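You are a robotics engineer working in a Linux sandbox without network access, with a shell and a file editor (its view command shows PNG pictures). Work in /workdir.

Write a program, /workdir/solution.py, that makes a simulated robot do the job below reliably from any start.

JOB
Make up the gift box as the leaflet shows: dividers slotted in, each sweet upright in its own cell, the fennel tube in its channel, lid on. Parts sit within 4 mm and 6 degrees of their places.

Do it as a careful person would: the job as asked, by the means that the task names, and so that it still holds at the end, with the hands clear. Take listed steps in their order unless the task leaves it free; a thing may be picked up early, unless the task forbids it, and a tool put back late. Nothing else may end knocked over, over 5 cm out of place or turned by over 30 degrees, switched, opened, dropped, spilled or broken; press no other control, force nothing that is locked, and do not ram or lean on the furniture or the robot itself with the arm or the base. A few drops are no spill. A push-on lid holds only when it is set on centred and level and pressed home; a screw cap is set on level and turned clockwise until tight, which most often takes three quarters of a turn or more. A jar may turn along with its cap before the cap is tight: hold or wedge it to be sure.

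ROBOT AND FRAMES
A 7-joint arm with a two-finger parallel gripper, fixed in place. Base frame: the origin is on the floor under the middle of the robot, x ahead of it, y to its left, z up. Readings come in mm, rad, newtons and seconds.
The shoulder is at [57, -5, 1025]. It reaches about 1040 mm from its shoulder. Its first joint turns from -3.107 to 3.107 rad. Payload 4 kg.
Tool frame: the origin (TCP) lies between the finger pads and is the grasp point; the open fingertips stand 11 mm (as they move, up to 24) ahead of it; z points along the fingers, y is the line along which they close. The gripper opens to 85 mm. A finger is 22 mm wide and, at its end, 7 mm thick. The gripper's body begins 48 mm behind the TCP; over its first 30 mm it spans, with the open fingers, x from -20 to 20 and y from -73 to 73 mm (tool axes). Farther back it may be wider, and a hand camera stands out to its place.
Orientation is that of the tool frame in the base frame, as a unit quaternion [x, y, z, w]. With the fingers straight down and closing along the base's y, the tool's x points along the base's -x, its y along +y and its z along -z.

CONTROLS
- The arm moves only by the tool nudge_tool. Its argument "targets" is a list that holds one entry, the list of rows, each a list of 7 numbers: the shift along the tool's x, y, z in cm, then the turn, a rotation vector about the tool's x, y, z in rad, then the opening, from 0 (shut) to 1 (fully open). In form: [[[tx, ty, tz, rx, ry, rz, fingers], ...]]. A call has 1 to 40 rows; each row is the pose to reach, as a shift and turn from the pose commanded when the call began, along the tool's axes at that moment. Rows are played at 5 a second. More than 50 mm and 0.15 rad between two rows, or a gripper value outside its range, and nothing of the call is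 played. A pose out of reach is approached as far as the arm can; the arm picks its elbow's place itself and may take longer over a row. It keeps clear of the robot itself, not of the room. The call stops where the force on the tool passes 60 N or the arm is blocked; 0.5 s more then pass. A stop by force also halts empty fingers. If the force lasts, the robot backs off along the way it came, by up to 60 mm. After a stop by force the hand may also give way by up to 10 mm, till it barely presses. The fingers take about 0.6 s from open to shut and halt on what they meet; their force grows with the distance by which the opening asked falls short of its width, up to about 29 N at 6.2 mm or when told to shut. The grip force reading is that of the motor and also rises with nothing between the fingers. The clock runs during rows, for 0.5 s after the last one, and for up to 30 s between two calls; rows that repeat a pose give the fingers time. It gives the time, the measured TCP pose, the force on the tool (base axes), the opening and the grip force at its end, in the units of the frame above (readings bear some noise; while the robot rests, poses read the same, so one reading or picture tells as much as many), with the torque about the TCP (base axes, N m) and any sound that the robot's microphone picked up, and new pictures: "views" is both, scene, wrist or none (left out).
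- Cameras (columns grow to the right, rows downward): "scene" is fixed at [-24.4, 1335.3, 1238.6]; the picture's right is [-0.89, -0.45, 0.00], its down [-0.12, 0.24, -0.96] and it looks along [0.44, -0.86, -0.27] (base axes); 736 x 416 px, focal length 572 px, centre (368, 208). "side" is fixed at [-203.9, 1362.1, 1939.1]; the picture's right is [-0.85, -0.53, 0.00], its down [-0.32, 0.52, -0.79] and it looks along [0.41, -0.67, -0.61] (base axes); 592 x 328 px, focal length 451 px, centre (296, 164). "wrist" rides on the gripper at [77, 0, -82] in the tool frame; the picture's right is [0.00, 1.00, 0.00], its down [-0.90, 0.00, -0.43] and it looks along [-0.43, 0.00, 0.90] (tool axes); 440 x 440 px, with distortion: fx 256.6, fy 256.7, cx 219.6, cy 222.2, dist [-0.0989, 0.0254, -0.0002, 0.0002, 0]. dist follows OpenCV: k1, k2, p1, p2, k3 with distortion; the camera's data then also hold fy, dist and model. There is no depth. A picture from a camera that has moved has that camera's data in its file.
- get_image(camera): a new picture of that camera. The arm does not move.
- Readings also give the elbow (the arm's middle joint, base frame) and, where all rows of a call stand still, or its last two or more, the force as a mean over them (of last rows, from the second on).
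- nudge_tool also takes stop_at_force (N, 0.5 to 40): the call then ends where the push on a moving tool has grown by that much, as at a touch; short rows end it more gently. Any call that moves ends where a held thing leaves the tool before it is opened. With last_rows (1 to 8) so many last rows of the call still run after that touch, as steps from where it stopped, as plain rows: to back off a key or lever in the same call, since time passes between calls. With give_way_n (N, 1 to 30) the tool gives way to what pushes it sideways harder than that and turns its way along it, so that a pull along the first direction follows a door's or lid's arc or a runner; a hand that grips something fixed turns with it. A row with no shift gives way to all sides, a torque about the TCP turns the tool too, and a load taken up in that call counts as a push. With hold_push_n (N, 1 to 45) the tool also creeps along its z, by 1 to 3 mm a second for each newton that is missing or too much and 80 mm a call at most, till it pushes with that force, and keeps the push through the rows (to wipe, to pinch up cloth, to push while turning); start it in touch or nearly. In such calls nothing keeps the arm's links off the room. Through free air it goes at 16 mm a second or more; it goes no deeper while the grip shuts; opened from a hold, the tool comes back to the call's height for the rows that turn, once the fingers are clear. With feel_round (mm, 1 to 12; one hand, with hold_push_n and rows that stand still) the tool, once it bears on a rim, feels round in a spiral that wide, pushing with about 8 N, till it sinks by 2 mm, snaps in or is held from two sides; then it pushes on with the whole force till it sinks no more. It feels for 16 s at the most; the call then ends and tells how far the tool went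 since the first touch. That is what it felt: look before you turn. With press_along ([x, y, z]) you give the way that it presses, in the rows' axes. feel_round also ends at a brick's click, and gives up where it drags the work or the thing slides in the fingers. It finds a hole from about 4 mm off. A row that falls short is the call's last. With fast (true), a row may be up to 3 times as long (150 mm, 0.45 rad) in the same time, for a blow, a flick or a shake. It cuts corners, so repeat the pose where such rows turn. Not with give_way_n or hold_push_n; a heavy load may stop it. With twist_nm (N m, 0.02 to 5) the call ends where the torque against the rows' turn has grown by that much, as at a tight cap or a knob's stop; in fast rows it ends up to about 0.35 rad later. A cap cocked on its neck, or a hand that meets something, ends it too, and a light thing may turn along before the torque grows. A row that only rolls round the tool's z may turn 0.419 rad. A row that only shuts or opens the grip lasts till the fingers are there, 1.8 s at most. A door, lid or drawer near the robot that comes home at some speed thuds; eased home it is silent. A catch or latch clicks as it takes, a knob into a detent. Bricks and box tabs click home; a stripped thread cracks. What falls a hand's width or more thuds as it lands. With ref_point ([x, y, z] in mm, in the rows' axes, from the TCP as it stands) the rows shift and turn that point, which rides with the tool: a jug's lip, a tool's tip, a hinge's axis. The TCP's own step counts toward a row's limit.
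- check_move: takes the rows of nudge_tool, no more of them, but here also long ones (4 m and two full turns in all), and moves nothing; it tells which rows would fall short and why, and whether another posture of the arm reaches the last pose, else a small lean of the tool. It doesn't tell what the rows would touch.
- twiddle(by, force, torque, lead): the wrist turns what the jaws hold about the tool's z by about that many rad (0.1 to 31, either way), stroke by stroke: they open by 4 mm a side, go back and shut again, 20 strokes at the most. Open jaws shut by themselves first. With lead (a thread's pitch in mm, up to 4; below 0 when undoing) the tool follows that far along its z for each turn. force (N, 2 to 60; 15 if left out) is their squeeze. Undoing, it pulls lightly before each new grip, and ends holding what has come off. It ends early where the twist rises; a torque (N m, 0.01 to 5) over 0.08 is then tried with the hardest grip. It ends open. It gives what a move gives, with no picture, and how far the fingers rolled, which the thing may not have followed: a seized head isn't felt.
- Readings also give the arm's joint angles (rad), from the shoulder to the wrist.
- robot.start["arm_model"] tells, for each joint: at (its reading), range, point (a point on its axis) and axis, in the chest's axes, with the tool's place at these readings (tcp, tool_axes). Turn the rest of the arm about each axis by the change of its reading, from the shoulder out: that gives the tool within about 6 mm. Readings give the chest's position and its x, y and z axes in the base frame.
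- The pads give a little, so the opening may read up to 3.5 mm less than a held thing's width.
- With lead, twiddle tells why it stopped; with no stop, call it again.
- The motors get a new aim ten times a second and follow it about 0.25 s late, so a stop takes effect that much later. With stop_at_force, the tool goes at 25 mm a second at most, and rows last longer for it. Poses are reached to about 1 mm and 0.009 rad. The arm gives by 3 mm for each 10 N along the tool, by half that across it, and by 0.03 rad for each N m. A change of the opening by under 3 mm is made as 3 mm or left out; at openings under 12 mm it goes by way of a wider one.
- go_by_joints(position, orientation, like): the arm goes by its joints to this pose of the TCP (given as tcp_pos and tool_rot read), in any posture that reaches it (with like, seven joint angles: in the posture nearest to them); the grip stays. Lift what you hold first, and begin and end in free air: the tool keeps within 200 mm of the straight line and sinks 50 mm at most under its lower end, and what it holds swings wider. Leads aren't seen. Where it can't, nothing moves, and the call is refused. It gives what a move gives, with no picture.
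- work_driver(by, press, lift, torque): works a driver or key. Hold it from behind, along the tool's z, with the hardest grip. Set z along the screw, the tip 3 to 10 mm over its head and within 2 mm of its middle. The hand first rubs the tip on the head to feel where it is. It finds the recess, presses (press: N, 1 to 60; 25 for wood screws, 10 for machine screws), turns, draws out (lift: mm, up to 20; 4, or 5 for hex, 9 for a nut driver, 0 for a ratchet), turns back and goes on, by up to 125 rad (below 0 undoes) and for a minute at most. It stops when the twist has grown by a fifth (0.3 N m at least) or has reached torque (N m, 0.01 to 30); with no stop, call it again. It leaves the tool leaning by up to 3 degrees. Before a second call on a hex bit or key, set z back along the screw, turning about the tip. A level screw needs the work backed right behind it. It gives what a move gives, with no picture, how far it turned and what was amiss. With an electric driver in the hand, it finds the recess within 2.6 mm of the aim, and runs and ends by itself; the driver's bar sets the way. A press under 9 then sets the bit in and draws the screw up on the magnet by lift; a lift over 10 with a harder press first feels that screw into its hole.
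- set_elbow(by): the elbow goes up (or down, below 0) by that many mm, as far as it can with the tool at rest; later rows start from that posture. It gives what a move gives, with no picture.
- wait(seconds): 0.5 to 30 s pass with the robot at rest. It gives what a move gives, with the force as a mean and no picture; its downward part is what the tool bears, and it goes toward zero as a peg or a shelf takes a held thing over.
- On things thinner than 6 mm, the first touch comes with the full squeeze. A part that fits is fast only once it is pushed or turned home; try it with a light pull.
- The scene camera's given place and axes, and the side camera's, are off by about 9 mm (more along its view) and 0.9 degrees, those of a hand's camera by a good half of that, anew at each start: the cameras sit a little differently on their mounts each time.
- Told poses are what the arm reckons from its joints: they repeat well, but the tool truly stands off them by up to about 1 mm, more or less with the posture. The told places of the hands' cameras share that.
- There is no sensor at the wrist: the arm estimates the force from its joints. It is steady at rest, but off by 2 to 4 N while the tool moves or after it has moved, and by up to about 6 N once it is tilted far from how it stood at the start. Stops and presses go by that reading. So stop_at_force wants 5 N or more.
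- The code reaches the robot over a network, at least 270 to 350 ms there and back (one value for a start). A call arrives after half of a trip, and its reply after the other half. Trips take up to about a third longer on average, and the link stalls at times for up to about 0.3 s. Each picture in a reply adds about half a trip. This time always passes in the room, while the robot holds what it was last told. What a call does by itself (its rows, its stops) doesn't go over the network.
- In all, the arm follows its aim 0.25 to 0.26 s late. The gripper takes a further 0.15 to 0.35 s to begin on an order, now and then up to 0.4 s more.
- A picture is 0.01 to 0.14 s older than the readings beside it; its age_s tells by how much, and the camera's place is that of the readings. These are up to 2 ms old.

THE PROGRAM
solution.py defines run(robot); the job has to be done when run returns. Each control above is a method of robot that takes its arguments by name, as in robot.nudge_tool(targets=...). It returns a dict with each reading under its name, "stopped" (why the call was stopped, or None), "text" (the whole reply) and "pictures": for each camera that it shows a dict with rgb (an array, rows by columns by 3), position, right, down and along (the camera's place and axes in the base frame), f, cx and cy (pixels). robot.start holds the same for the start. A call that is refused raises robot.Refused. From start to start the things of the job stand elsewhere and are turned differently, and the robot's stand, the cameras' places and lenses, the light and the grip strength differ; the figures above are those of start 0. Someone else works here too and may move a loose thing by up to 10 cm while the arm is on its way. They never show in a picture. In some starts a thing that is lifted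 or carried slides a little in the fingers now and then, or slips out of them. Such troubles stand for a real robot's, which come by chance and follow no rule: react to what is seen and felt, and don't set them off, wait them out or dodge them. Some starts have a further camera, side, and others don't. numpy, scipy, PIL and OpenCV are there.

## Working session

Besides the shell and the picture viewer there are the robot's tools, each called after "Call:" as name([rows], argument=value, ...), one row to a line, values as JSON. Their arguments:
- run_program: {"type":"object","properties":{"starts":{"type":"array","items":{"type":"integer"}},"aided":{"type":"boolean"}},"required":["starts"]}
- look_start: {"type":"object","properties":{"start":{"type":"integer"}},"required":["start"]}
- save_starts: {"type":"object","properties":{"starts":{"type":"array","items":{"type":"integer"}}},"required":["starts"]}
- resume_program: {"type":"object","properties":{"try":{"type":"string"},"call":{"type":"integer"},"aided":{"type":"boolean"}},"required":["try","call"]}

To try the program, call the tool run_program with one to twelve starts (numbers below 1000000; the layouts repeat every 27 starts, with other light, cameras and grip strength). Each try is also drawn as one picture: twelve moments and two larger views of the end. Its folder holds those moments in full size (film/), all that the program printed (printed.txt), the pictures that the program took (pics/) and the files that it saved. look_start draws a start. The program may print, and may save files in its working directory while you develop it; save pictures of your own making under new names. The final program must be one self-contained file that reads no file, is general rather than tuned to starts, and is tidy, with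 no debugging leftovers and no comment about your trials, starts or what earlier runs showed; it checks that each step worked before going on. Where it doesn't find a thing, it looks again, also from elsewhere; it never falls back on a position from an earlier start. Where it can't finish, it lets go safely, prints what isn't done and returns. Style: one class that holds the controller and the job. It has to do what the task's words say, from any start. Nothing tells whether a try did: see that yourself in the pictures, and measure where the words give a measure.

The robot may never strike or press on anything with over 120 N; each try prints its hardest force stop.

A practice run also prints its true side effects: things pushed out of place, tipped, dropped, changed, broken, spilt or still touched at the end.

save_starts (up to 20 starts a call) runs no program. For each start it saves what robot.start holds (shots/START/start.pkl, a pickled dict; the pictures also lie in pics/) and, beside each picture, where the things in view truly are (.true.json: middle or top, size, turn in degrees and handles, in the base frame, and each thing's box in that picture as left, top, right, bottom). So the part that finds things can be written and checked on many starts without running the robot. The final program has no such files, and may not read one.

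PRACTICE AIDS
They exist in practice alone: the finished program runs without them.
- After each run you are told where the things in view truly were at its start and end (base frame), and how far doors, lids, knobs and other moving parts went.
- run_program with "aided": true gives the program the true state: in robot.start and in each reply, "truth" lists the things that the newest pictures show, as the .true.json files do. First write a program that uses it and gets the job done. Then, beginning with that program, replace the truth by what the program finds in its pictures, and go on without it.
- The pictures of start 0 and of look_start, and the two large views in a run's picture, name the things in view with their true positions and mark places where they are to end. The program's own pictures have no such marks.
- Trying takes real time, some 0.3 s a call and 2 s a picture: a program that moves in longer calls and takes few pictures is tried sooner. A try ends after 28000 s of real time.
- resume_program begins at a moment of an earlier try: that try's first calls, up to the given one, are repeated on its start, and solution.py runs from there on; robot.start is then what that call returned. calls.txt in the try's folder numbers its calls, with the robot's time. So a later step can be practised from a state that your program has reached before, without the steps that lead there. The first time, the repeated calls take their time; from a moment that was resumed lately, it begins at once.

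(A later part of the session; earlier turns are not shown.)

View /workdir/v/a.png

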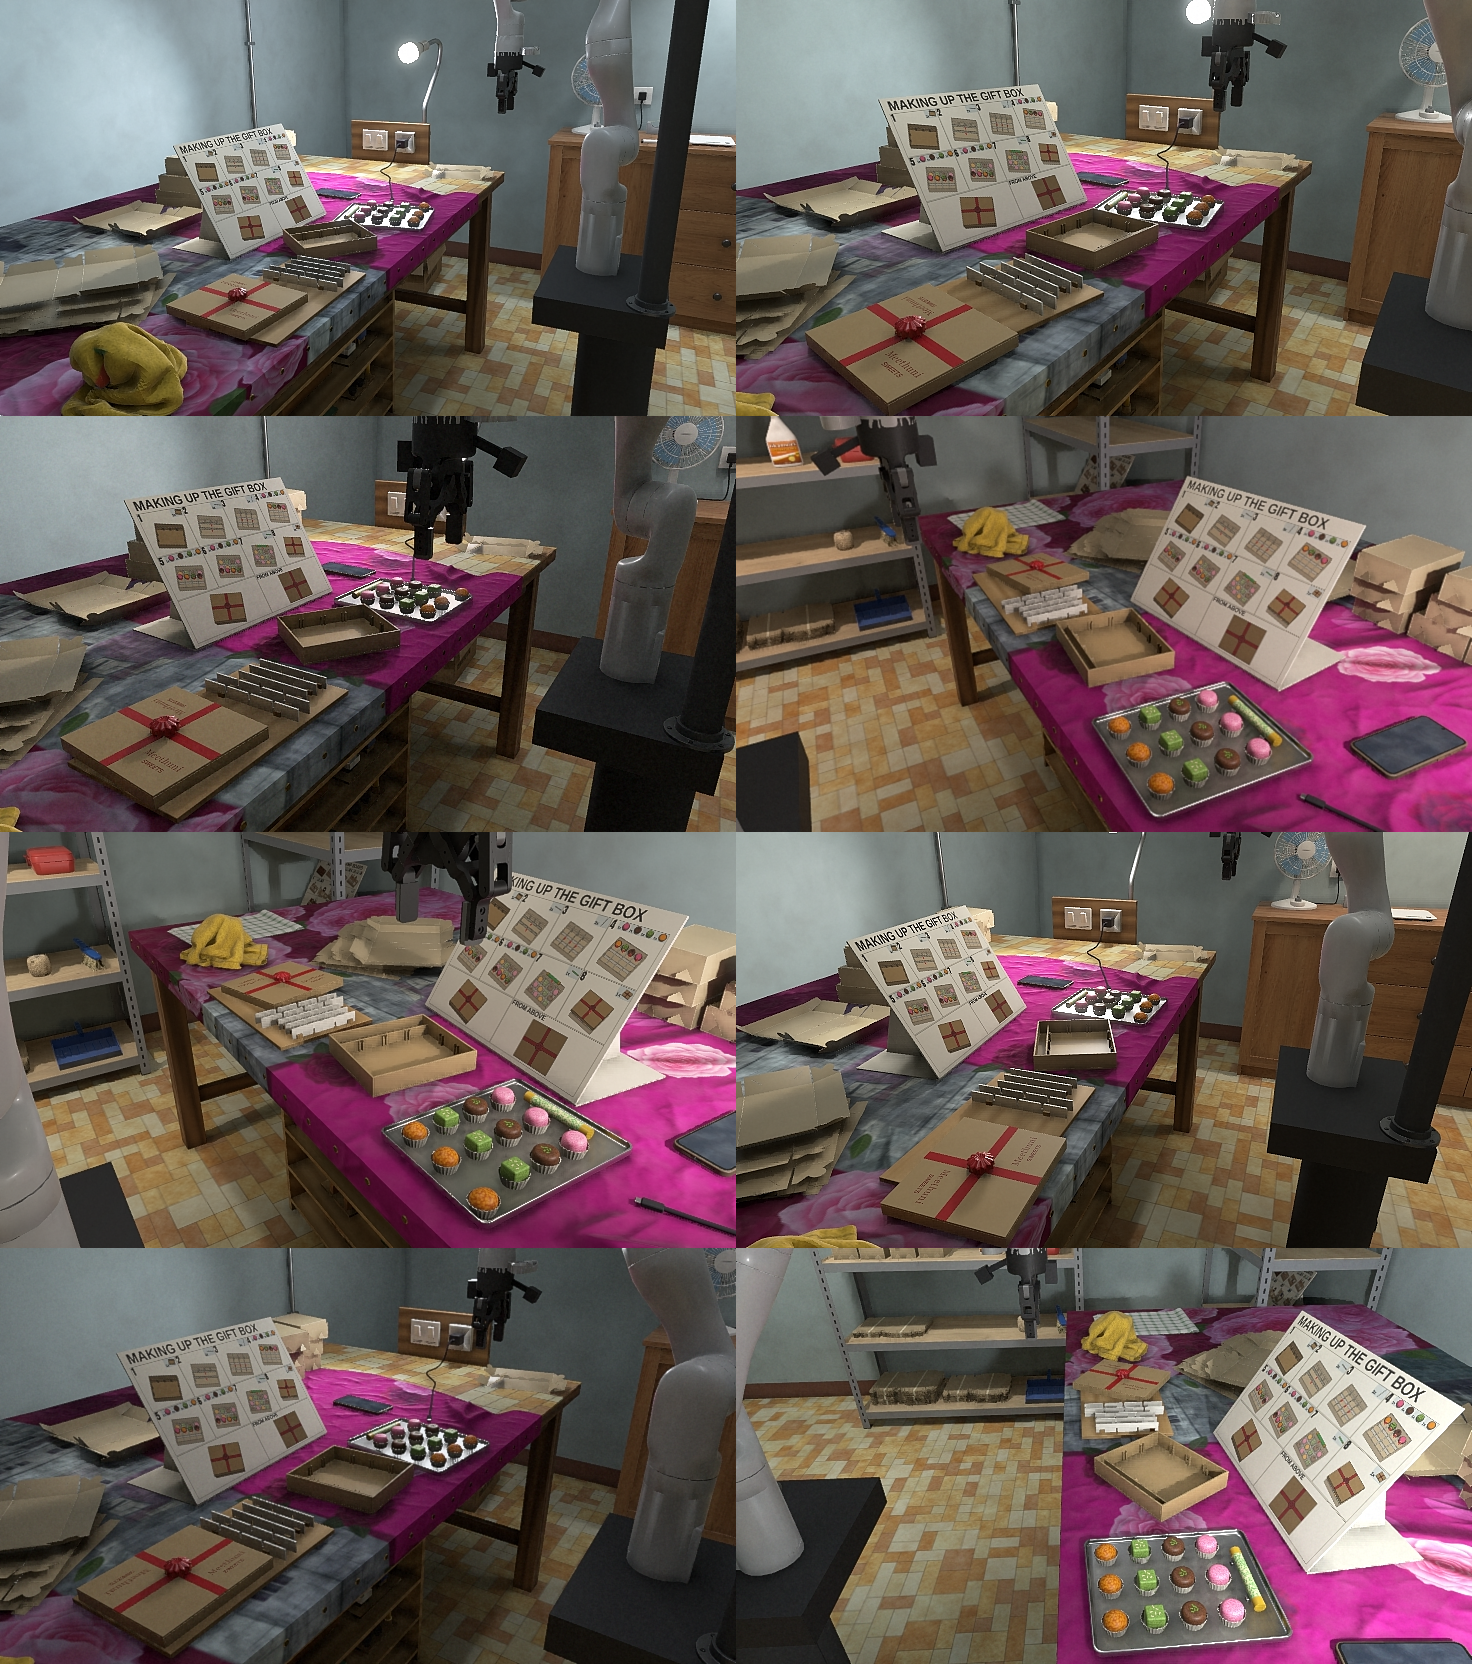

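View /workdir/v/b.png

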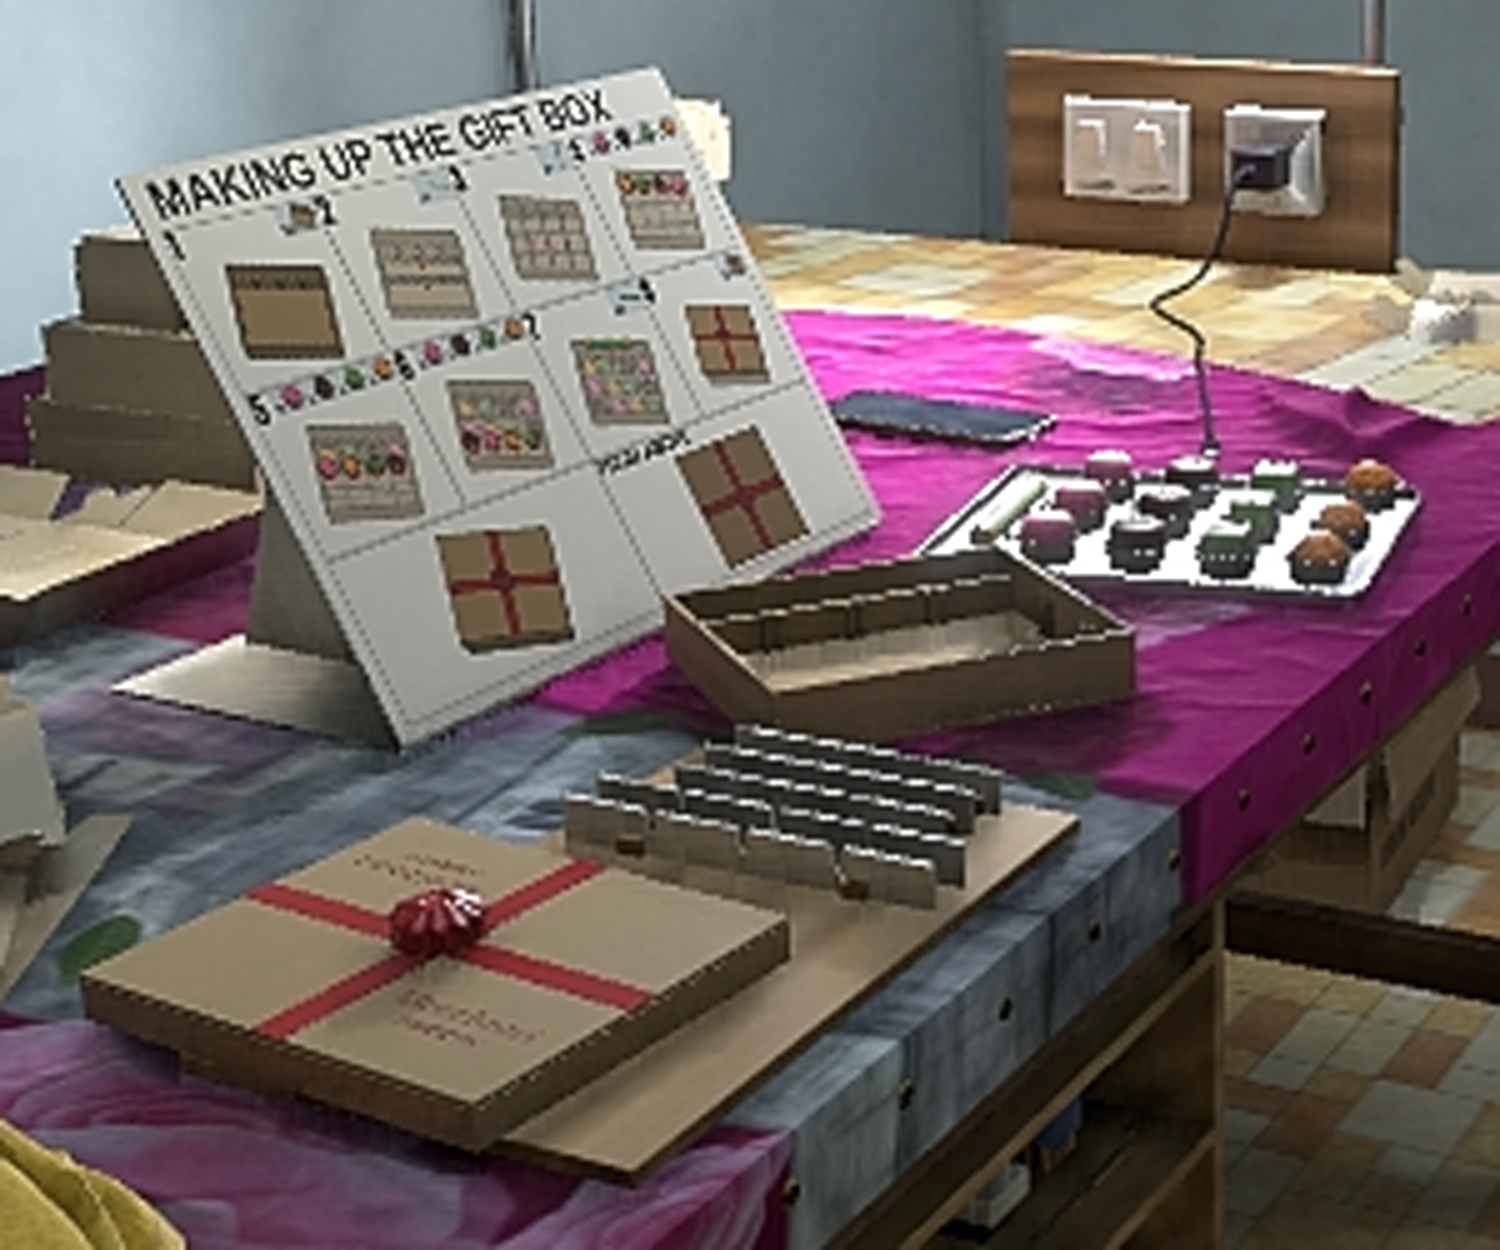

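```bash
cd /workdir; cat > t.py <<'E'
import pickle,numpy as np
d=pickle.load(open('shots/0/start.pkl','rb'))['pictures']['scene']
def ray(u,v): return d['along']+d['right']*(u-d['cx'])/d['f']+d['down']*(v-d['cy'])/d['f']
def hit(u,v,z):
    r=ray(u,v);return d['position']+r*(z-d['position'][2])/r[2]
for p in [(230,259.5),(326,214)]: print(hit(*p,762))
for z in (900,950,980,1000,1020):
  print(z,[hit(*p,z).round() for p in [(173,146),(282,124)]])
E
python3 t.py
```

```text
[823.05022565 373.03804819 762.        ]
[816.76228736 -47.82903055 762.        ]
900 [array([1487., -129.,  900.]), array([1487., -787.,  900.])]
950 [array([1264.,   87.,  950.]), array([1264., -473.,  950.])]
980 [array([1130.,  217.,  980.]), array([1130., -285.,  980.])]
1000 [array([1041.,  304., 1000.]), array([1041., -160., 1000.])]
1020 [array([ 951.,  390., 1020.]), array([ 951.,  -35., 1020.])]
```

```bash
cd /workdir; cat > solution.py <<'E'
import numpy as np, pickle, cv2
from scipy.spatial.transform import Rotation as Rot

def down(yaw=0., pitch=0.):
    R0=np.diag([-1.,1,-1])
    return Rot.from_euler('z',yaw,degrees=True).as_matrix()@Rot.from_euler('y',-pitch,degrees=True).as_matrix()@R0

class A:
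    def __init__(s,r):
        s.r=r; s.take(r.start); s.cp=s.p.copy(); s.cR=s.R.copy(); s.g=1.; s.log=[]
    def take(s,o):
        s.o=o; s.p=np.array(o['tcp_pos'],float); s.R=Rot.from_quat(o['tool_rot']).as_matrix()
    def go(s,p,R,g=None,step=40,views='none',hold=1,**k):
        if g is not None: s.g=g
        d=s.cR.T@(np.array(p,float)-s.cp); w=Rot.from_matrix(s.cR.T@R).as_rotvec()
        n=int(max(1,np.ceil(np.linalg.norm(d)/step),np.ceil(np.linalg.norm(w)/.14)))
        rows=[[*(d*i/n/10),*(w*i/n),s.g] for i in range(1,n+1)]
        rows+=[rows[-1]]*hold
        o=s.r.nudge_tool(targets=[[[float(x) for x in r] for r in rows]],views=views,**k)
        s.take(o); s.cp=np.array(p,float); s.cR=R
        print('go',np.round(p,1),'err',np.round(s.p-s.cp,2),np.round(Rot.from_matrix(s.R@R.T).as_rotvec(),4),o['stopped'],o['time'],o['ft_force'],o['joint angles'])
        if views!='none': s.log.append({k:v for k,v in o.items()})
        return o
    def cam(s,c,R):
        s.go(np.array(c,float)-R@np.array([77,0,-82.]),R,views='wrist')

def run(robot):
    a=A(robot)
    a.go([560,160,1050],down(),views='wrist')
    print(a.o['text'])
    n=np.array([-.89,0,.45]); u=np.array([.45,0,.89]); b=np.array([820,162,762.])
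    R=down(0,38)
    a.cam(b+u*150+n*330,R)
    for up in (215,135):
        for y in (130,0,-130)[::1 if up>200 else -1]:
            a.cam(b+u*up+n*175+[0,y,0],R)
    a.go([560,160,1000],down())
    for (x,y) in ((680,167),(605,372),(649,563),(620,-110)):
        a.cam([x-110,y,1010],down())
        a.cam([x-20,y,960],down(0,-20))
        a.go([x-60,y,960],down())
    a.go([680,167,950],down())
    for yaw in (-38,52):
        R=down(yaw)
        a.go([680,167,830],R,views='wrist')
        a.go([680,167,880],R,views='wrist')
    pickle.dump(a.log,open('log.pkl','wb'))
E
```

```text
(no output)
```

Call:
run_program(starts=[0], aided=true)

```text
start 0: the program ran to its end; ended at 58 s after 26 calls; force stops 0; side effects: none; picture: runs/003_start0/film.png
truly, at the start (base frame, mm): open gift box middle [680.0, 167.0, 777.0], turned -128.0 degrees; long divider middle [605.0, 422.0, 778.0], turned 0.0 degrees; long divider middle [605.0, 397.0, 778.0], turned 0.0 degrees; short divider middle [605.0, 372.0, 778.0], turned 0.0 degrees; short divider middle [605.0, 347.0, 778.0], turned 0.0 degrees; short divider middle [605.0, 322.0, 778.0], turned 0.0 degrees; gift box lid middle [649.0, 563.0, 786.0], turned 175.0 degrees; orange laddu middle [541.0, -57.0, 778.0], turned -80.0 degrees; orange laddu middle [552.0, -120.0, 778.0], turned -80.0 degrees; orange laddu middle [565.0, -203.0, 778.0], turned 177.0 degrees; pistachio barfi middle [592.0, -47.0, 778.0], turned -80.0 degrees; pistachio barfi middle [603.0, -110.0, 778.0], turned -80.0 degrees; pistachio barfi middle [615.0, -173.0, 778.0], turned -80.0 degrees; brown peda middle [643.0, -38.0, 778.0], turned -80.0 degrees; brown peda middle [654.0, -101.0, 778.0], turned -80.0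 degrees; brown peda middle [666.0, -164.0, 778.0], turned -80.0 degrees
truly, at the end (base frame, mm): open gift box middle [587.0, 134.0, 777.0], turned -129.0 degrees; long divider middle [605.0, 422.0, 778.0], turned 0.0 degrees; long divider middle [605.0, 397.0, 778.0], turned 0.0 degrees; short divider middle [605.0, 372.0, 778.0], turned 0.0 degrees; short divider middle [605.0, 347.0, 778.0], turned 0.0 degrees; short divider middle [605.0, 322.0, 778.0], turned 0.0 degrees; gift box lid middle [649.0, 563.0, 786.0], turned 175.0 degrees; orange laddu middle [541.0, -57.0, 778.0], turned -80.0 degrees; orange laddu middle [552.0, -120.0, 778.0], turned -80.0 degrees; orange laddu middle [565.0, -203.0, 778.0], turned 177.0 degrees; pistachio barfi middle [592.0, -47.0, 778.0], turned -80.0 degrees; pistachio barfi middle [603.0, -110.0, 778.0], turned -80.0 degrees; pistachio barfi middle [615.0, -173.0, 778.0], turned -80.0 degrees; brown peda middle [643.0, -38.0, 778.0], turned -80.0 degrees; brown peda middle [654.0, -101.0, 778.0], turned -80.0 degrees; brown peda middle [666.0, -164.0, 778.0], turned -80.0 degrees
0.002  0.    -0.002] None 22.6 [-1.2, 1.0, 0.2] [0.829, 1.131, 1.6, 1.271, -1.157, 1.723, -2.663]
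go [704.3 167.  856.6] err [-47.81 -33.5    9.69] [-0.0032 -0.0378  0.0046] None 24.5 [-0.6, -0.3, 0.5] [0.412, 1.342, 1.496, 0.475, -1.37, 2.051, -3.061]
go [620 167 960] err [-51.8 -33.6   6.6] [ 0.002 -0.036  0.002] None 26.7 [-0.1, 0.1, -0.3] [0.937, 1.037, 1.649, 1.403, -1.07, 1.693, -2.613]
go [572. 372. 928.] err [-51.6 -33.2   4.9] [ 0.    -0.034  0.004] None 29.0 [0.3, 1.0, 0.2] [1.23, 1.15, 1.637, 1.26, -1.187, 1.719, -3.06]
go [629.3 372.  856.6] err [-89.51 -35.9   52.49] [ 0.0053 -0.273   0.0072] None 30.7 [-0.5, -0.1, 0.1] [1.066, 1.375, 1.925, 1.1, -1.55, 2.049, -3.06]
go [545 372 960] err [-115.2  -37.1   26.3] [ 0.01   -0.2728  0.004 ] None 32.7 [0.6, 1.2, -0.1] [1.604, 1.211, 2.039, 1.662, -1.21, 1.705, -2.922]
go [616. 563. 928.] err [-162.9 -169.3   53.7] [ 0.002 -0.277  0.01 ] None 34.3 [0.0, 0.5, 0.9] [1.429, 1.454, 2.316, 1.449, -1.552, 2.046, -3.063]
go [673.3 563.  856.6] err [-212.21 -170.1   119.49] [ 0.0139 -0.5856  0.0202] None 35.5 [0.0, 0.2, 0.3] [1.398, 1.44, 2.278, 1.417, -1.564, 2.051, -3.056]
go [589 563 960] err [-255.4 -172.3   55.1] [ 0.0081 -0.584   0.0203] None 37.5 [0.1, 1.5, 0.7] [1.885, 1.511, 2.45, 1.798, -1.29, 1.815, -3.06]
go [ 587. -110.  928.] err [-223.6 -172.2   57.9] [ 0.0081 -0.5821  0.0203] None 41.9 [-0.7, 2.6, -0.2] [1.25, -0.211, 2.337, 2.098, -0.583, 0.726, -1.593]
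go [ 644.3 -110.   856.6] err [-194.01 -170.6   102.19] [ 0.0059 -0.5856  0.0216] None 44.0 [-1.1, 1.0, -0.4] [1.972, -0.408, 2.602, 1.738, 0.07, 0.866, -2.475]
go [ 560 -110  960] err [-236.5 -172.9   37.7] [ 0.0081 -0.5821  0.0183] None 46.3 [-0.6, 3.0, -1.1] [0.93, -0.171, 2.133, 2.117, -0.569, 0.819, -1.527]
go [680 167 950] err [-256.8 -171.2  106.1] [ 0.0061 -0.5802  0.0183] None 48.9 [-0.1, 0.0, 0.4] [1.293, 0.815, 2.417, 2.217, -1.068, 1.449, -1.805]
go [680 167 830] err [-191.2 -170.   125.9] [ 0.0122 -0.588   0.014 ] None 50.9 [-0.7, 1.9, 0.4] [1.038, 0.984, 2.019, 2.316, -1.443, 1.386, -2.327]
go [680 167 880] err [-218.1 -170.1  118.2] [ 0.0103 -0.5876  0.0159] None 52.4 [-0.2, 1.0, 0.1] [1.131, 0.911, 2.19, 2.292, -1.285, 1.414, -2.372]
go [680 167 830] err [-191.3 -169.5  126.6] [ 0.0133 -0.5873  0.0192] None 56.0 [-0.3, 1.2, -0.2] [1.089, 0.871, 1.944, 2.314, -1.424, 1.229, -0.768]
go [680 167 880] err [-218.6 -170.7  118.2] [ 0.0069 -0.5834  0.0183] None 57.5 [-0.6, 1.2, 0.3] [1.201, 0.822, 2.143, 2.29, -1.255, 1.278, -0.836]
```

```bash
cd /workdir; ls runs/003_start0 runs/003_start0/pics | head -40; head -32 runs/003_start0/printed.txt | cut -c1-330; head -5 runs/003_start0/calls.txt | cut -c1-300
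```

```text
runs/003_start0:
calls.txt
film
film.png
log.pkl
pics
printed.txt
solution.py

runs/003_start0/pics:
000_scene.json
000_scene.png
000_side.json
000_side.png
000_wrist.json
000_wrist.png
001_wrist.json
001_wrist.png
002_wrist.json
002_wrist.png
004_wrist.json
004_wrist.png
005_wrist.json
005_wrist.png
006_wrist.json
006_wrist.png
008_wrist.json
008_wrist.png
009_wrist.json
009_wrist.png
010_wrist.json
010_wrist.png
013_wrist.json
013_wrist.png
014_wrist.json
014_wrist.png
017_wrist.json
017_wrist.png
018_wrist.json
018_wrist.png
go [ 560  160 1050] err [-0.3  0.3 -0.1] [0. 0. 0.] None 3.6 [-0.7, 0.8, -0.1] [0.799, 0.648, 0.997, 1.161, -0.531, 1.588, -3.061]
time: 3.6
tcp_pos: [559.7, 160.3, 1049.9]
tool_rot: [0.0, 1.0, 0.0, 0.0]
ft_force: [-0.7, 0.8, -0.1]
ft_torque: [-0.11, -0.08, 0.08]
gripper_width: 85.1
finger_force: 0.1
joint angles: [0.799, 0.648, 0.997, 1.161, -0.531, 1.588, -3.061]
elbow: [246.0, 179.0, 1357.1]
joints allow a turn about the tool's z of: [0.175, -6.283]
chest position: [0.0, 0.2, 1025.0]
chest axes: [[1.0, 0.0001, 0.0], [-0.0001, 1.0, 0.0], [0.0, 0.0, 1.0]]
go [ 705.   162.  1026.8] err [ 0.04 -0.2   0.51] [-0.0012 -0.003  -0.0025] None 5.8 [-0.3, 1.9, 0.5] [1.033, 0.742, 1.26, 1.534, -0.958, 0.761, -2.74]
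go [ 872.2  292.  1014.9] err [-42.06 -32.6    2.71] [-0.0012 -0.003  -0.0025] None 8.5 [-0.2, 2.1, 0.5] [0.812, 1.253, 1.803, 0.836, -1.527, 1.29, -3.068]
go [ 872.2  162.  1014.9] err [-41.56 -33.2    3.31] [ 0.0025 -0.003  -0.0012] None 10.6 [-2.0, 1.6, -0.1] [0.721, 1.21, 1.752, 1.077, -1.599, 1.283, -2.717]
go [ 872.2   32.  1014.9] err [-41.66 -32.8    3.11] [ 0.0025 -0.003  -0.0012] None 12.8 [-0.3, 2.1, -1.1] [0.538, 1.169, 1.696, 1.148, -1.66, 1.316, -2.463]
go [836.2  32.  943.7] err [-41.46 -32.6    2.71] [ 0.0019 -0.003   0.0007] None 14.3 [-0.9, 1.7, -0.5] [0.635, 1.241, 1.658, 1.426, -1.756, 1.251, -2.265]
go [836.2 162.  943.7] err [-41.56 -32.6    2.91] [ 0.     -0.0012  0.    ] None 16.3 [-1.3, 2.0, -0.2] [0.84, 1.286, 1.707, 1.36, -1.679, 1.197, -2.541]
go [836.2 292.  943.7] err [-41.96 -32.     3.11] [ 0.     -0.0012  0.    ] None 18.2 [-0.6, 1.4, 0.7] [0.962, 1.337, 1.752, 1.155, -1.58, 1.18, -2.896]
go [ 560  160 1000] err [-41.9 -33.    2.9] [ 0.004 -0.002 -0.002] None 21.0 [0.3, 1.2, -0.6] [1.014, 0.983, 1.758, 1.478, -0.991, 1.777, -2.56]
go [647. 167. 928.] err [-41.5 -33.5   2.5] [ 0.002  0.    -0.002] None 22.6 [-1.2, 1.0, 0.2] [0.829, 1.131, 1.6, 1.271, -1.157, 1.723, -2.663]
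go [704.3 167.  856.6] err [-47.81 -33.5    9.69] [-0.0032 -0.0378  0.0046] None 24.5 [-0.6, -0.3, 0.5] [0.412, 1.342, 1.496, 0.475, -1.37, 2.051, -3.061]
go [620 167 960] err [-51.8 -33.6   6.6] [ 0.002 -0.036  0.002] None 26.7 [-0.1, 0.1, -0.3] [0.937, 1.037, 1.649, 1.403, -1.07, 1.693, -2.613]
go [572. 372. 928.] err [-51.6 -33.2   4.9] [ 0.    -0.034  0.004] None 29.0 [0.3, 1.0, 0.2] [1.23, 1.15, 1.637, 1.26, -1.187, 1.719, -3.06]
go [629.3 372.  856.6] err [-89.51 -35.9   52.49] [ 0.0053 -0.273   0.0072] None 30.7 [-0.5, -0.1, 0.1] [1.066, 1.375, 1.925, 1.1, -1.55, 2.049, -3.06]
go [545 372 960] err [-115.2  -37.1   26.3] [ 0.01   -0.2728  0.004 ] None 32.7 [0.6, 1.2, -0.1] [1.604, 1.211, 2.039, 1.662, -1.21, 1.705, -2.922]
go [616. 563. 928.] err [-162.9 -169.3   53.7] [ 0.002 -0.277  0.01 ] None 34.3 [0.0, 0.5, 0.9] [1.429, 1.454, 2.316, 1.449, -1.552, 2.046, -3.063]
go [673.3 563.  856.6] err [-212.21 -170.1   119.49] [ 0.0139 -0.5856  0.0202] None 35.5 [0.0, 0.2, 0.3] [1.398, 1.44, 2.278, 1.417, -1.564, 2.051, -3.056]
go [589 563 960] err [-255.4 -172.3   55.1] [ 0.0081 -0.584   0.0203] None 37.5 [0.1, 1.5, 0.7] [1.885, 1.511, 2.45, 1.798, -1.29, 1.815, -3.06]
go [ 587. -110.  928.] err [-223.6 -172.2   57.9] [ 0.0081 -0.5821  0.0203] None 41.9 [-0.7, 2.6, -0.2] [1.25, -0.211, 2.337, 2.098, -0.583, 0.726, -1.593]
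go [ 644.3 -110.   856.6] err [-194.01 -170.6   102.19] [ 0.0059 -0.5856  0.0216] None 44.0 [-1.1, 1.0, -0.4] [1.972, -0.408, 2.602, 1.738, 0.07, 0.866, -2.475]
1 3.6 s nudge_tool
2 5.8 s nudge_tool
3 8.5 s nudge_tool
4 10.6 s nudge_tool
5 12.8 s nudge_tool
```

View /workdir/runs/003_start0/film.png

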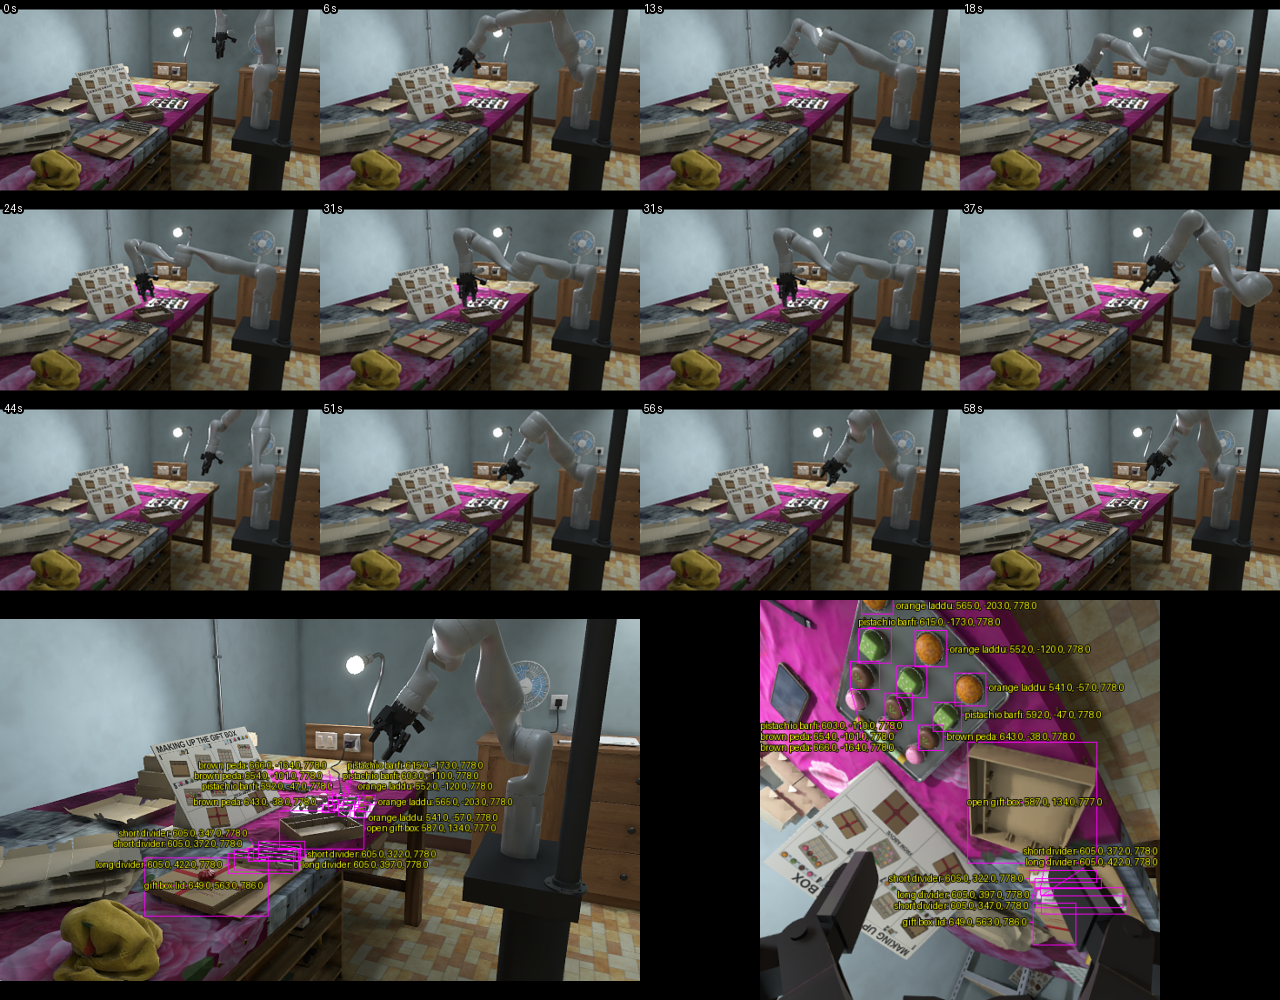

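```bash
cd /workdir; python3 -c "
import pickle,cv2,numpy as np
L=pickle.load(open('runs/003_start0/log.pkl','rb'))
print(len(L)); print(L[1].keys()); print(L[1]['truth'][:1] if isinstance(L[1]['truth'],list) else L[1]['truth'])
ims=[l['pictures']['wrist']['rgb'][::-1,::-1] for l in L]
m=np.vstack([np.hstack(ims[2:5]),np.hstack(ims[5:8][::-1])])
cv2.imwrite('v/a.png',cv2.resize(m,None,fx=1.4,fy=1.4,interpolation=cv2.INTER_CUBIC)[:,:,::-1])
for l in L: print(l['time'],[t['centre'] for t in l['truth'] if t['name']=='open gift box'], len(l['truth']))
"
```

```text
20
dict_keys(['stopped', 'text', 'time', 'tcp_pos', 'tool_rot', 'ft_force', 'ft_torque', 'gripper_width', 'finger_force', 'joint angles', 'elbow', "joints allow a turn about the tool's z of", 'chest position', 'chest axes', 'truth', 'pictures'])
[{'name': 'open gift box', 'centre': [680.0, 167.0, 777.0], 'size': [190.0, 166.0, 35.0], 'yaw': -128.0, 'tilt': 0, 'foot_top_z': [760.0, 795.0]}]
3.6 [[680.0, 167.0, 777.0]] 16
5.8 [[680.0, 167.0, 777.0]] 16
8.5 [[680.0, 167.0, 777.0]] 16
10.6 [[680.0, 167.0, 777.0]] 16
12.8 [[680.0, 167.0, 777.0]] 16
14.3 [[680.0, 167.0, 777.0]] 16
16.3 [[680.0, 167.0, 777.0]] 16
18.2 [[680.0, 167.0, 777.0]] 16
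22.6 [[680.0, 167.0, 777.0]] 16
24.5 [[625.0, 148.0, 777.0]] 16
29.0 [[587.0, 134.0, 777.0]] 16
30.7 [[587.0, 134.0, 777.0]] 16
34.3 [[587.0, 134.0, 777.0]] 16
35.5 [[587.0, 134.0, 777.0]] 16
41.9 [[587.0, 134.0, 777.0]] 16
44.0 [[587.0, 134.0, 777.0]] 16
50.9 [[587.0, 134.0, 777.0]] 16
52.4 [[587.0, 134.0, 777.0]] 16
56.0 [[587.0, 134.0, 777.0]] 16
57.5 [[587.0, 134.0, 777.0]] 16
```

View /workdir/v/a.png

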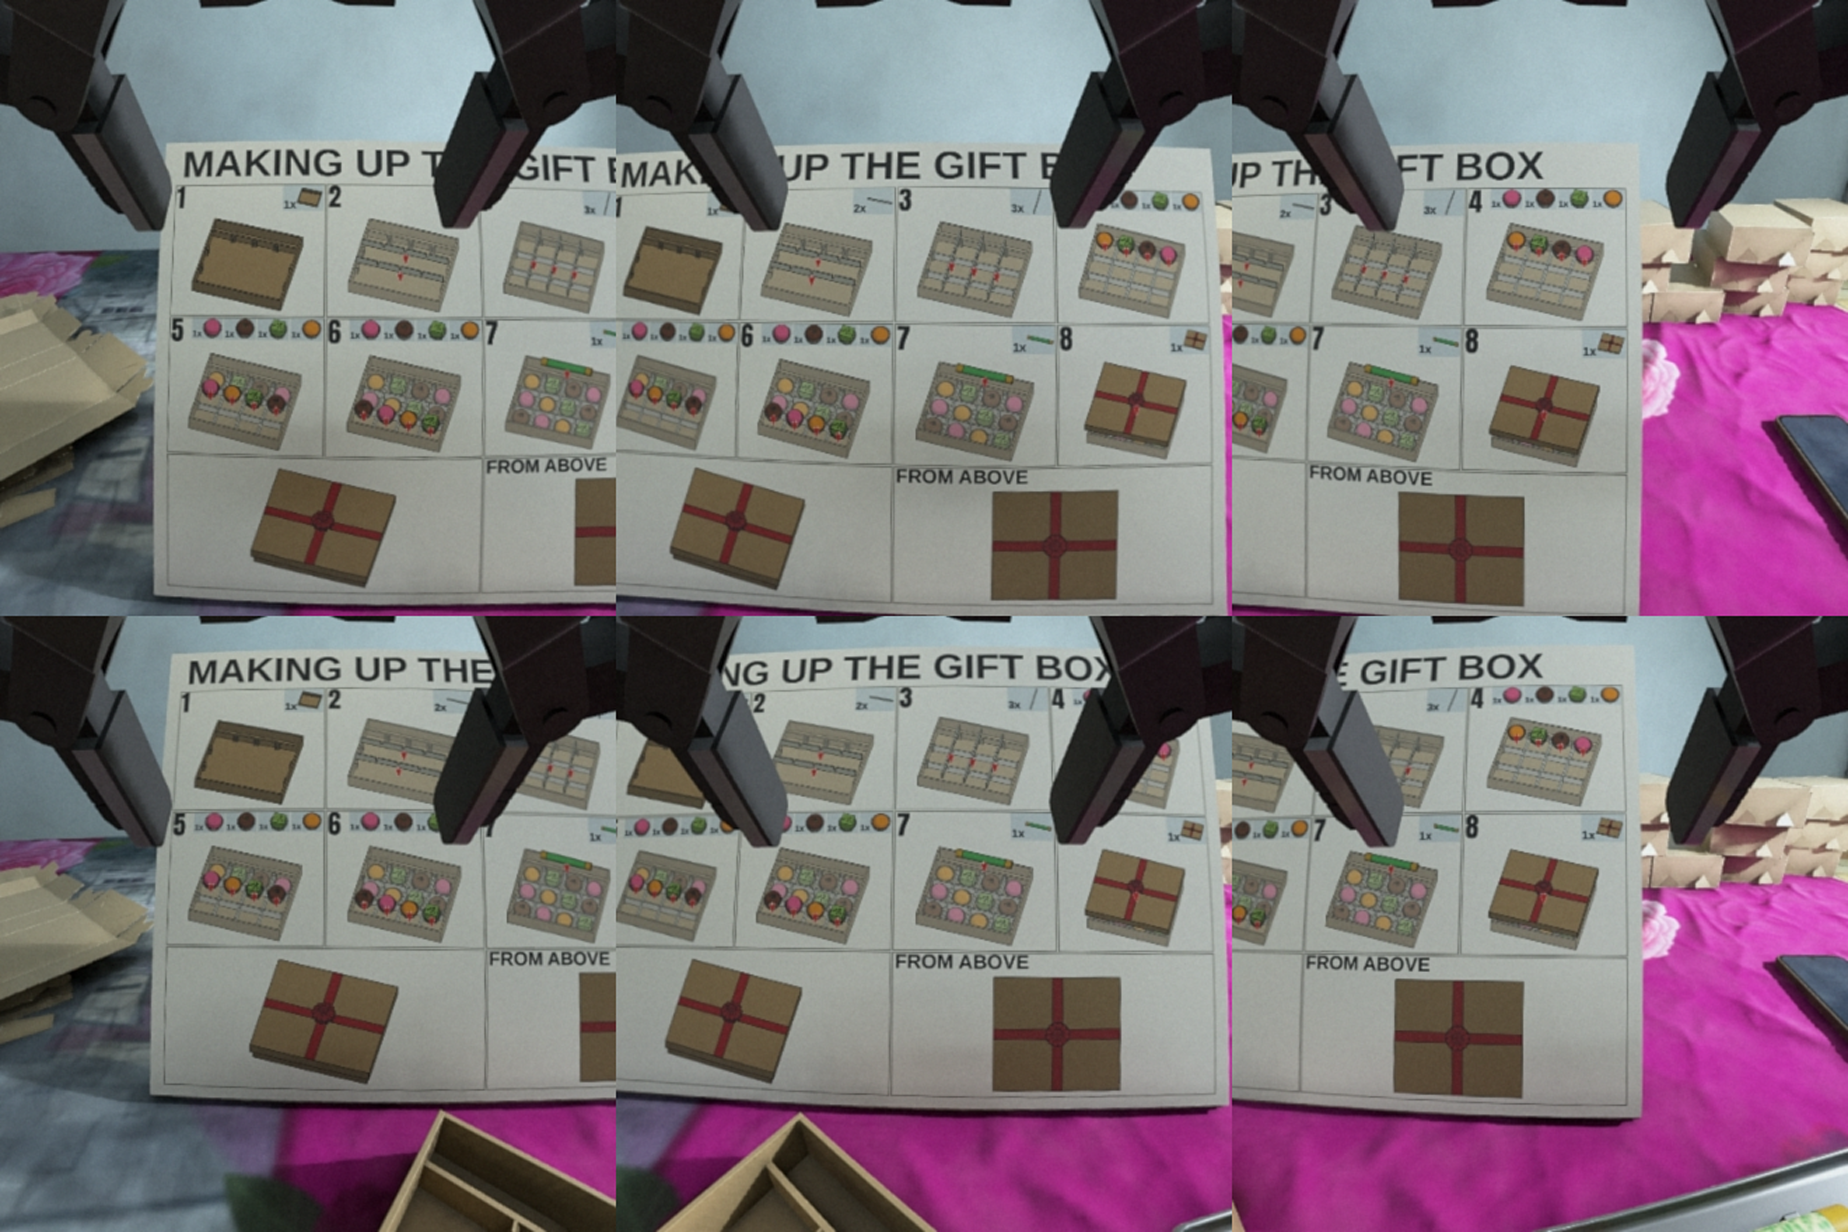

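```bash
cd /workdir; cat > t.py <<'E'
import pickle,numpy as np,cv2,json
from scipy.optimize import minimize
def proj(d,P):
    q=P-d['position'];z=q@d['along']
    return np.stack([d['cx']+d['f']*(q@d['right'])/z,d['cy']+d['f']*(q@d['down'])/z],-1)
u=np.array([.45,0,.89])
def rect(d,x,y,sc=1,m=0,yaw=0):
    a,b=np.meshgrid(np.arange(-210-m,210+m,1/sc),np.arange(297+m,-m,-1/sc))
    P=np.array([x,y,762])+b[...,None]*u-a[...,None]*np.array([0,1,0])
    uv=proj(d,P).astype(np.float32)
    return cv2.remap(d['rgb'],uv[...,0],uv[...,1],cv2.INTER_CUBIC)
d0=pickle.load(open('shots/7/start.pkl','rb'))['pictures']['scene']
out=[]
ref=None
for s in range(27):
    D=pickle.load(open(f'shots/{s}/start.pkl','rb'))['pictures']
    best=None
    for x in range(700,960,10):
        for y in range(-20,320,10):
            sc=0
            for d in (D['scene'],D['side']):
                r=rect(d,x,y,.1,30).astype(float)
                w=r.min(2)-1.5*(r.max(2)-r.min(2))
                I=w[3:-3,3:-3]; sc+=I.mean()-(w.sum()-I.sum())/(w.size-I.size)
            if best is None or sc>best[0]: best=(sc,x,y)
    t=json.load(open(f'shots/{s}/pics/000_scene.true.json'))['things']
    print(s,best[1:],t[0]['centre'][:2],t[0]['yaw'],t[3]['centre'][:2],t[3]['yaw'],t[6]['centre'],t[6]['yaw'],t[6]['tilt'])
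    r=rect(D['scene'],best[1],best[2],1.1,10)[30:250]
    out.append(r)
out.append(out[0]*0)
cv2.imwrite('v/a.png',np.vstack([np.hstack(out[i:i+4]) for i in range(0,28,4)])[:,:,::-1])
E
python3 t.py
```

```text
0 (840, 150) [680.0, 167.0] -128.0 [605.0, 372.0] 0.0 [649.0, 563.0, 786.0] 175.0 0
1 (820, -10) [656.0, 86.0] 83.0 [631.0, 308.0] -11.0 [640.0, 524.0, 785.0] -9.0 3
2 (750, 140) [560.0, 182.0] 56.0 [520.0, 420.0] 0.0 [543.0, 603.0, 786.0] 175.0 0
3 (880, 100) [707.0, 164.0] 84.0 [663.0, 372.0] 0.0 [709.0, 563.0, 786.0] -76.0 4
4 (800, 70) [627.0, 202.0] -6.0 [570.0, 416.0] 3.0 [599.0, 598.0, 786.0] 16.0 0
5 (790, 90) [585.0, 91.0] -66.0 [575.0, 312.0] 1.0 [532.0, 541.0, 785.0] 93.0 3
6 (780, 110) [602.0, 78.0] 5.0 [616.0, 308.0] 2.0 [608.0, 481.0, 786.0] -88.0 0
7 (870, 20) [715.0, 145.0] 124.0 [670.0, 370.0] 0.0 [681.0, 572.0, 786.0] -31.0 0
8 (870, 110) [727.0, 141.0] 115.0 [657.0, 370.0] 1.0 [674.0, 603.0, 786.0] 22.0 3
9 (880, 10) [719.0, 74.0] 113.0 [662.0, 324.0] -5.0 [663.0, 541.0, 786.0] -97.0 0
10 (750, 20) [545.0, 98.0] 68.0 [520.0, 320.0] 0.0 [545.0, 536.0, 786.0] 16.0 3
11 (710, 200) [545.0, 227.0] -39.0 [575.0, 466.0] 6.0 [542.0, 717.0, 785.0] 5.0 3
12 (890, -20) [676.0, 106.0] -85.0 [690.0, 309.0] -4.0 [708.0, 491.0, 786.0] 4.0 0
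13 (720, 180) [589.0, 186.0] 121.0 [566.0, 408.0] 7.0 [552.0, 640.0, 786.0] 107.0 0
14 (750, 100) [592.0, 106.0] 104.0 [523.0, 303.0] -1.0 [489.0, 533.0, 785.0] 93.0 3
15 (800, 40) [639.0, 111.0] -83.0 [608.0, 310.0] 0.0 [595.0, 488.0, 786.0] -171.0 0
16 (760, 90) [618.0, 135.0] 3.0 [600.0, 313.0] 0.0 [599.0, 486.0, 786.0] -90.0 0
17 (790, 110) [633.0, 166.0] 111.0 [567.0, 374.0] -1.0 [598.0, 561.0, 786.0] -170.0 0
18 (820, 200) [632.0, 176.0] -13.0 [628.0, 414.0] -1.0 [687.0, 654.0, 785.0] 95.0 3
19 (800, -20) [630.0, 67.0] 100.0 [570.0, 270.0] 0.0 [608.0, 448.0, 786.0] -13.0 0
20 (780, 20) [587.0, 50.0] 17.0 [564.0, 270.0] -1.0 [585.0, 462.0, 786.0] 82.0 0
21 (790, 50) [595.0, 83.0] -42.0 [631.0, 305.0] 3.0 [623.0, 478.0, 786.0] -87.0 0
22 (870, 60) [721.0, 197.0] 157.0 [663.0, 414.0] 0.0 [696.0, 613.0, 786.0] -79.0 3
23 (830, 170) [689.0, 241.0] -111.0 [605.0, 452.0] -2.0 [613.0, 666.0, 786.0] 103.0 0
24 (850, 80) [697.0, 95.0] 141.0 [682.0, 305.0] 0.0 [681.0, 478.0, 786.0] -90.0 0
25 (800, 100) [600.0, 192.0] -160.0 [570.0, 420.0] 0.0 [584.0, 625.0, 786.0] 77.0 0
26 (810, 30) [646.0, 106.0] -14.0 [632.0, 351.0] 2.0 [633.0, 549.0, 786.0] -175.0 0
```

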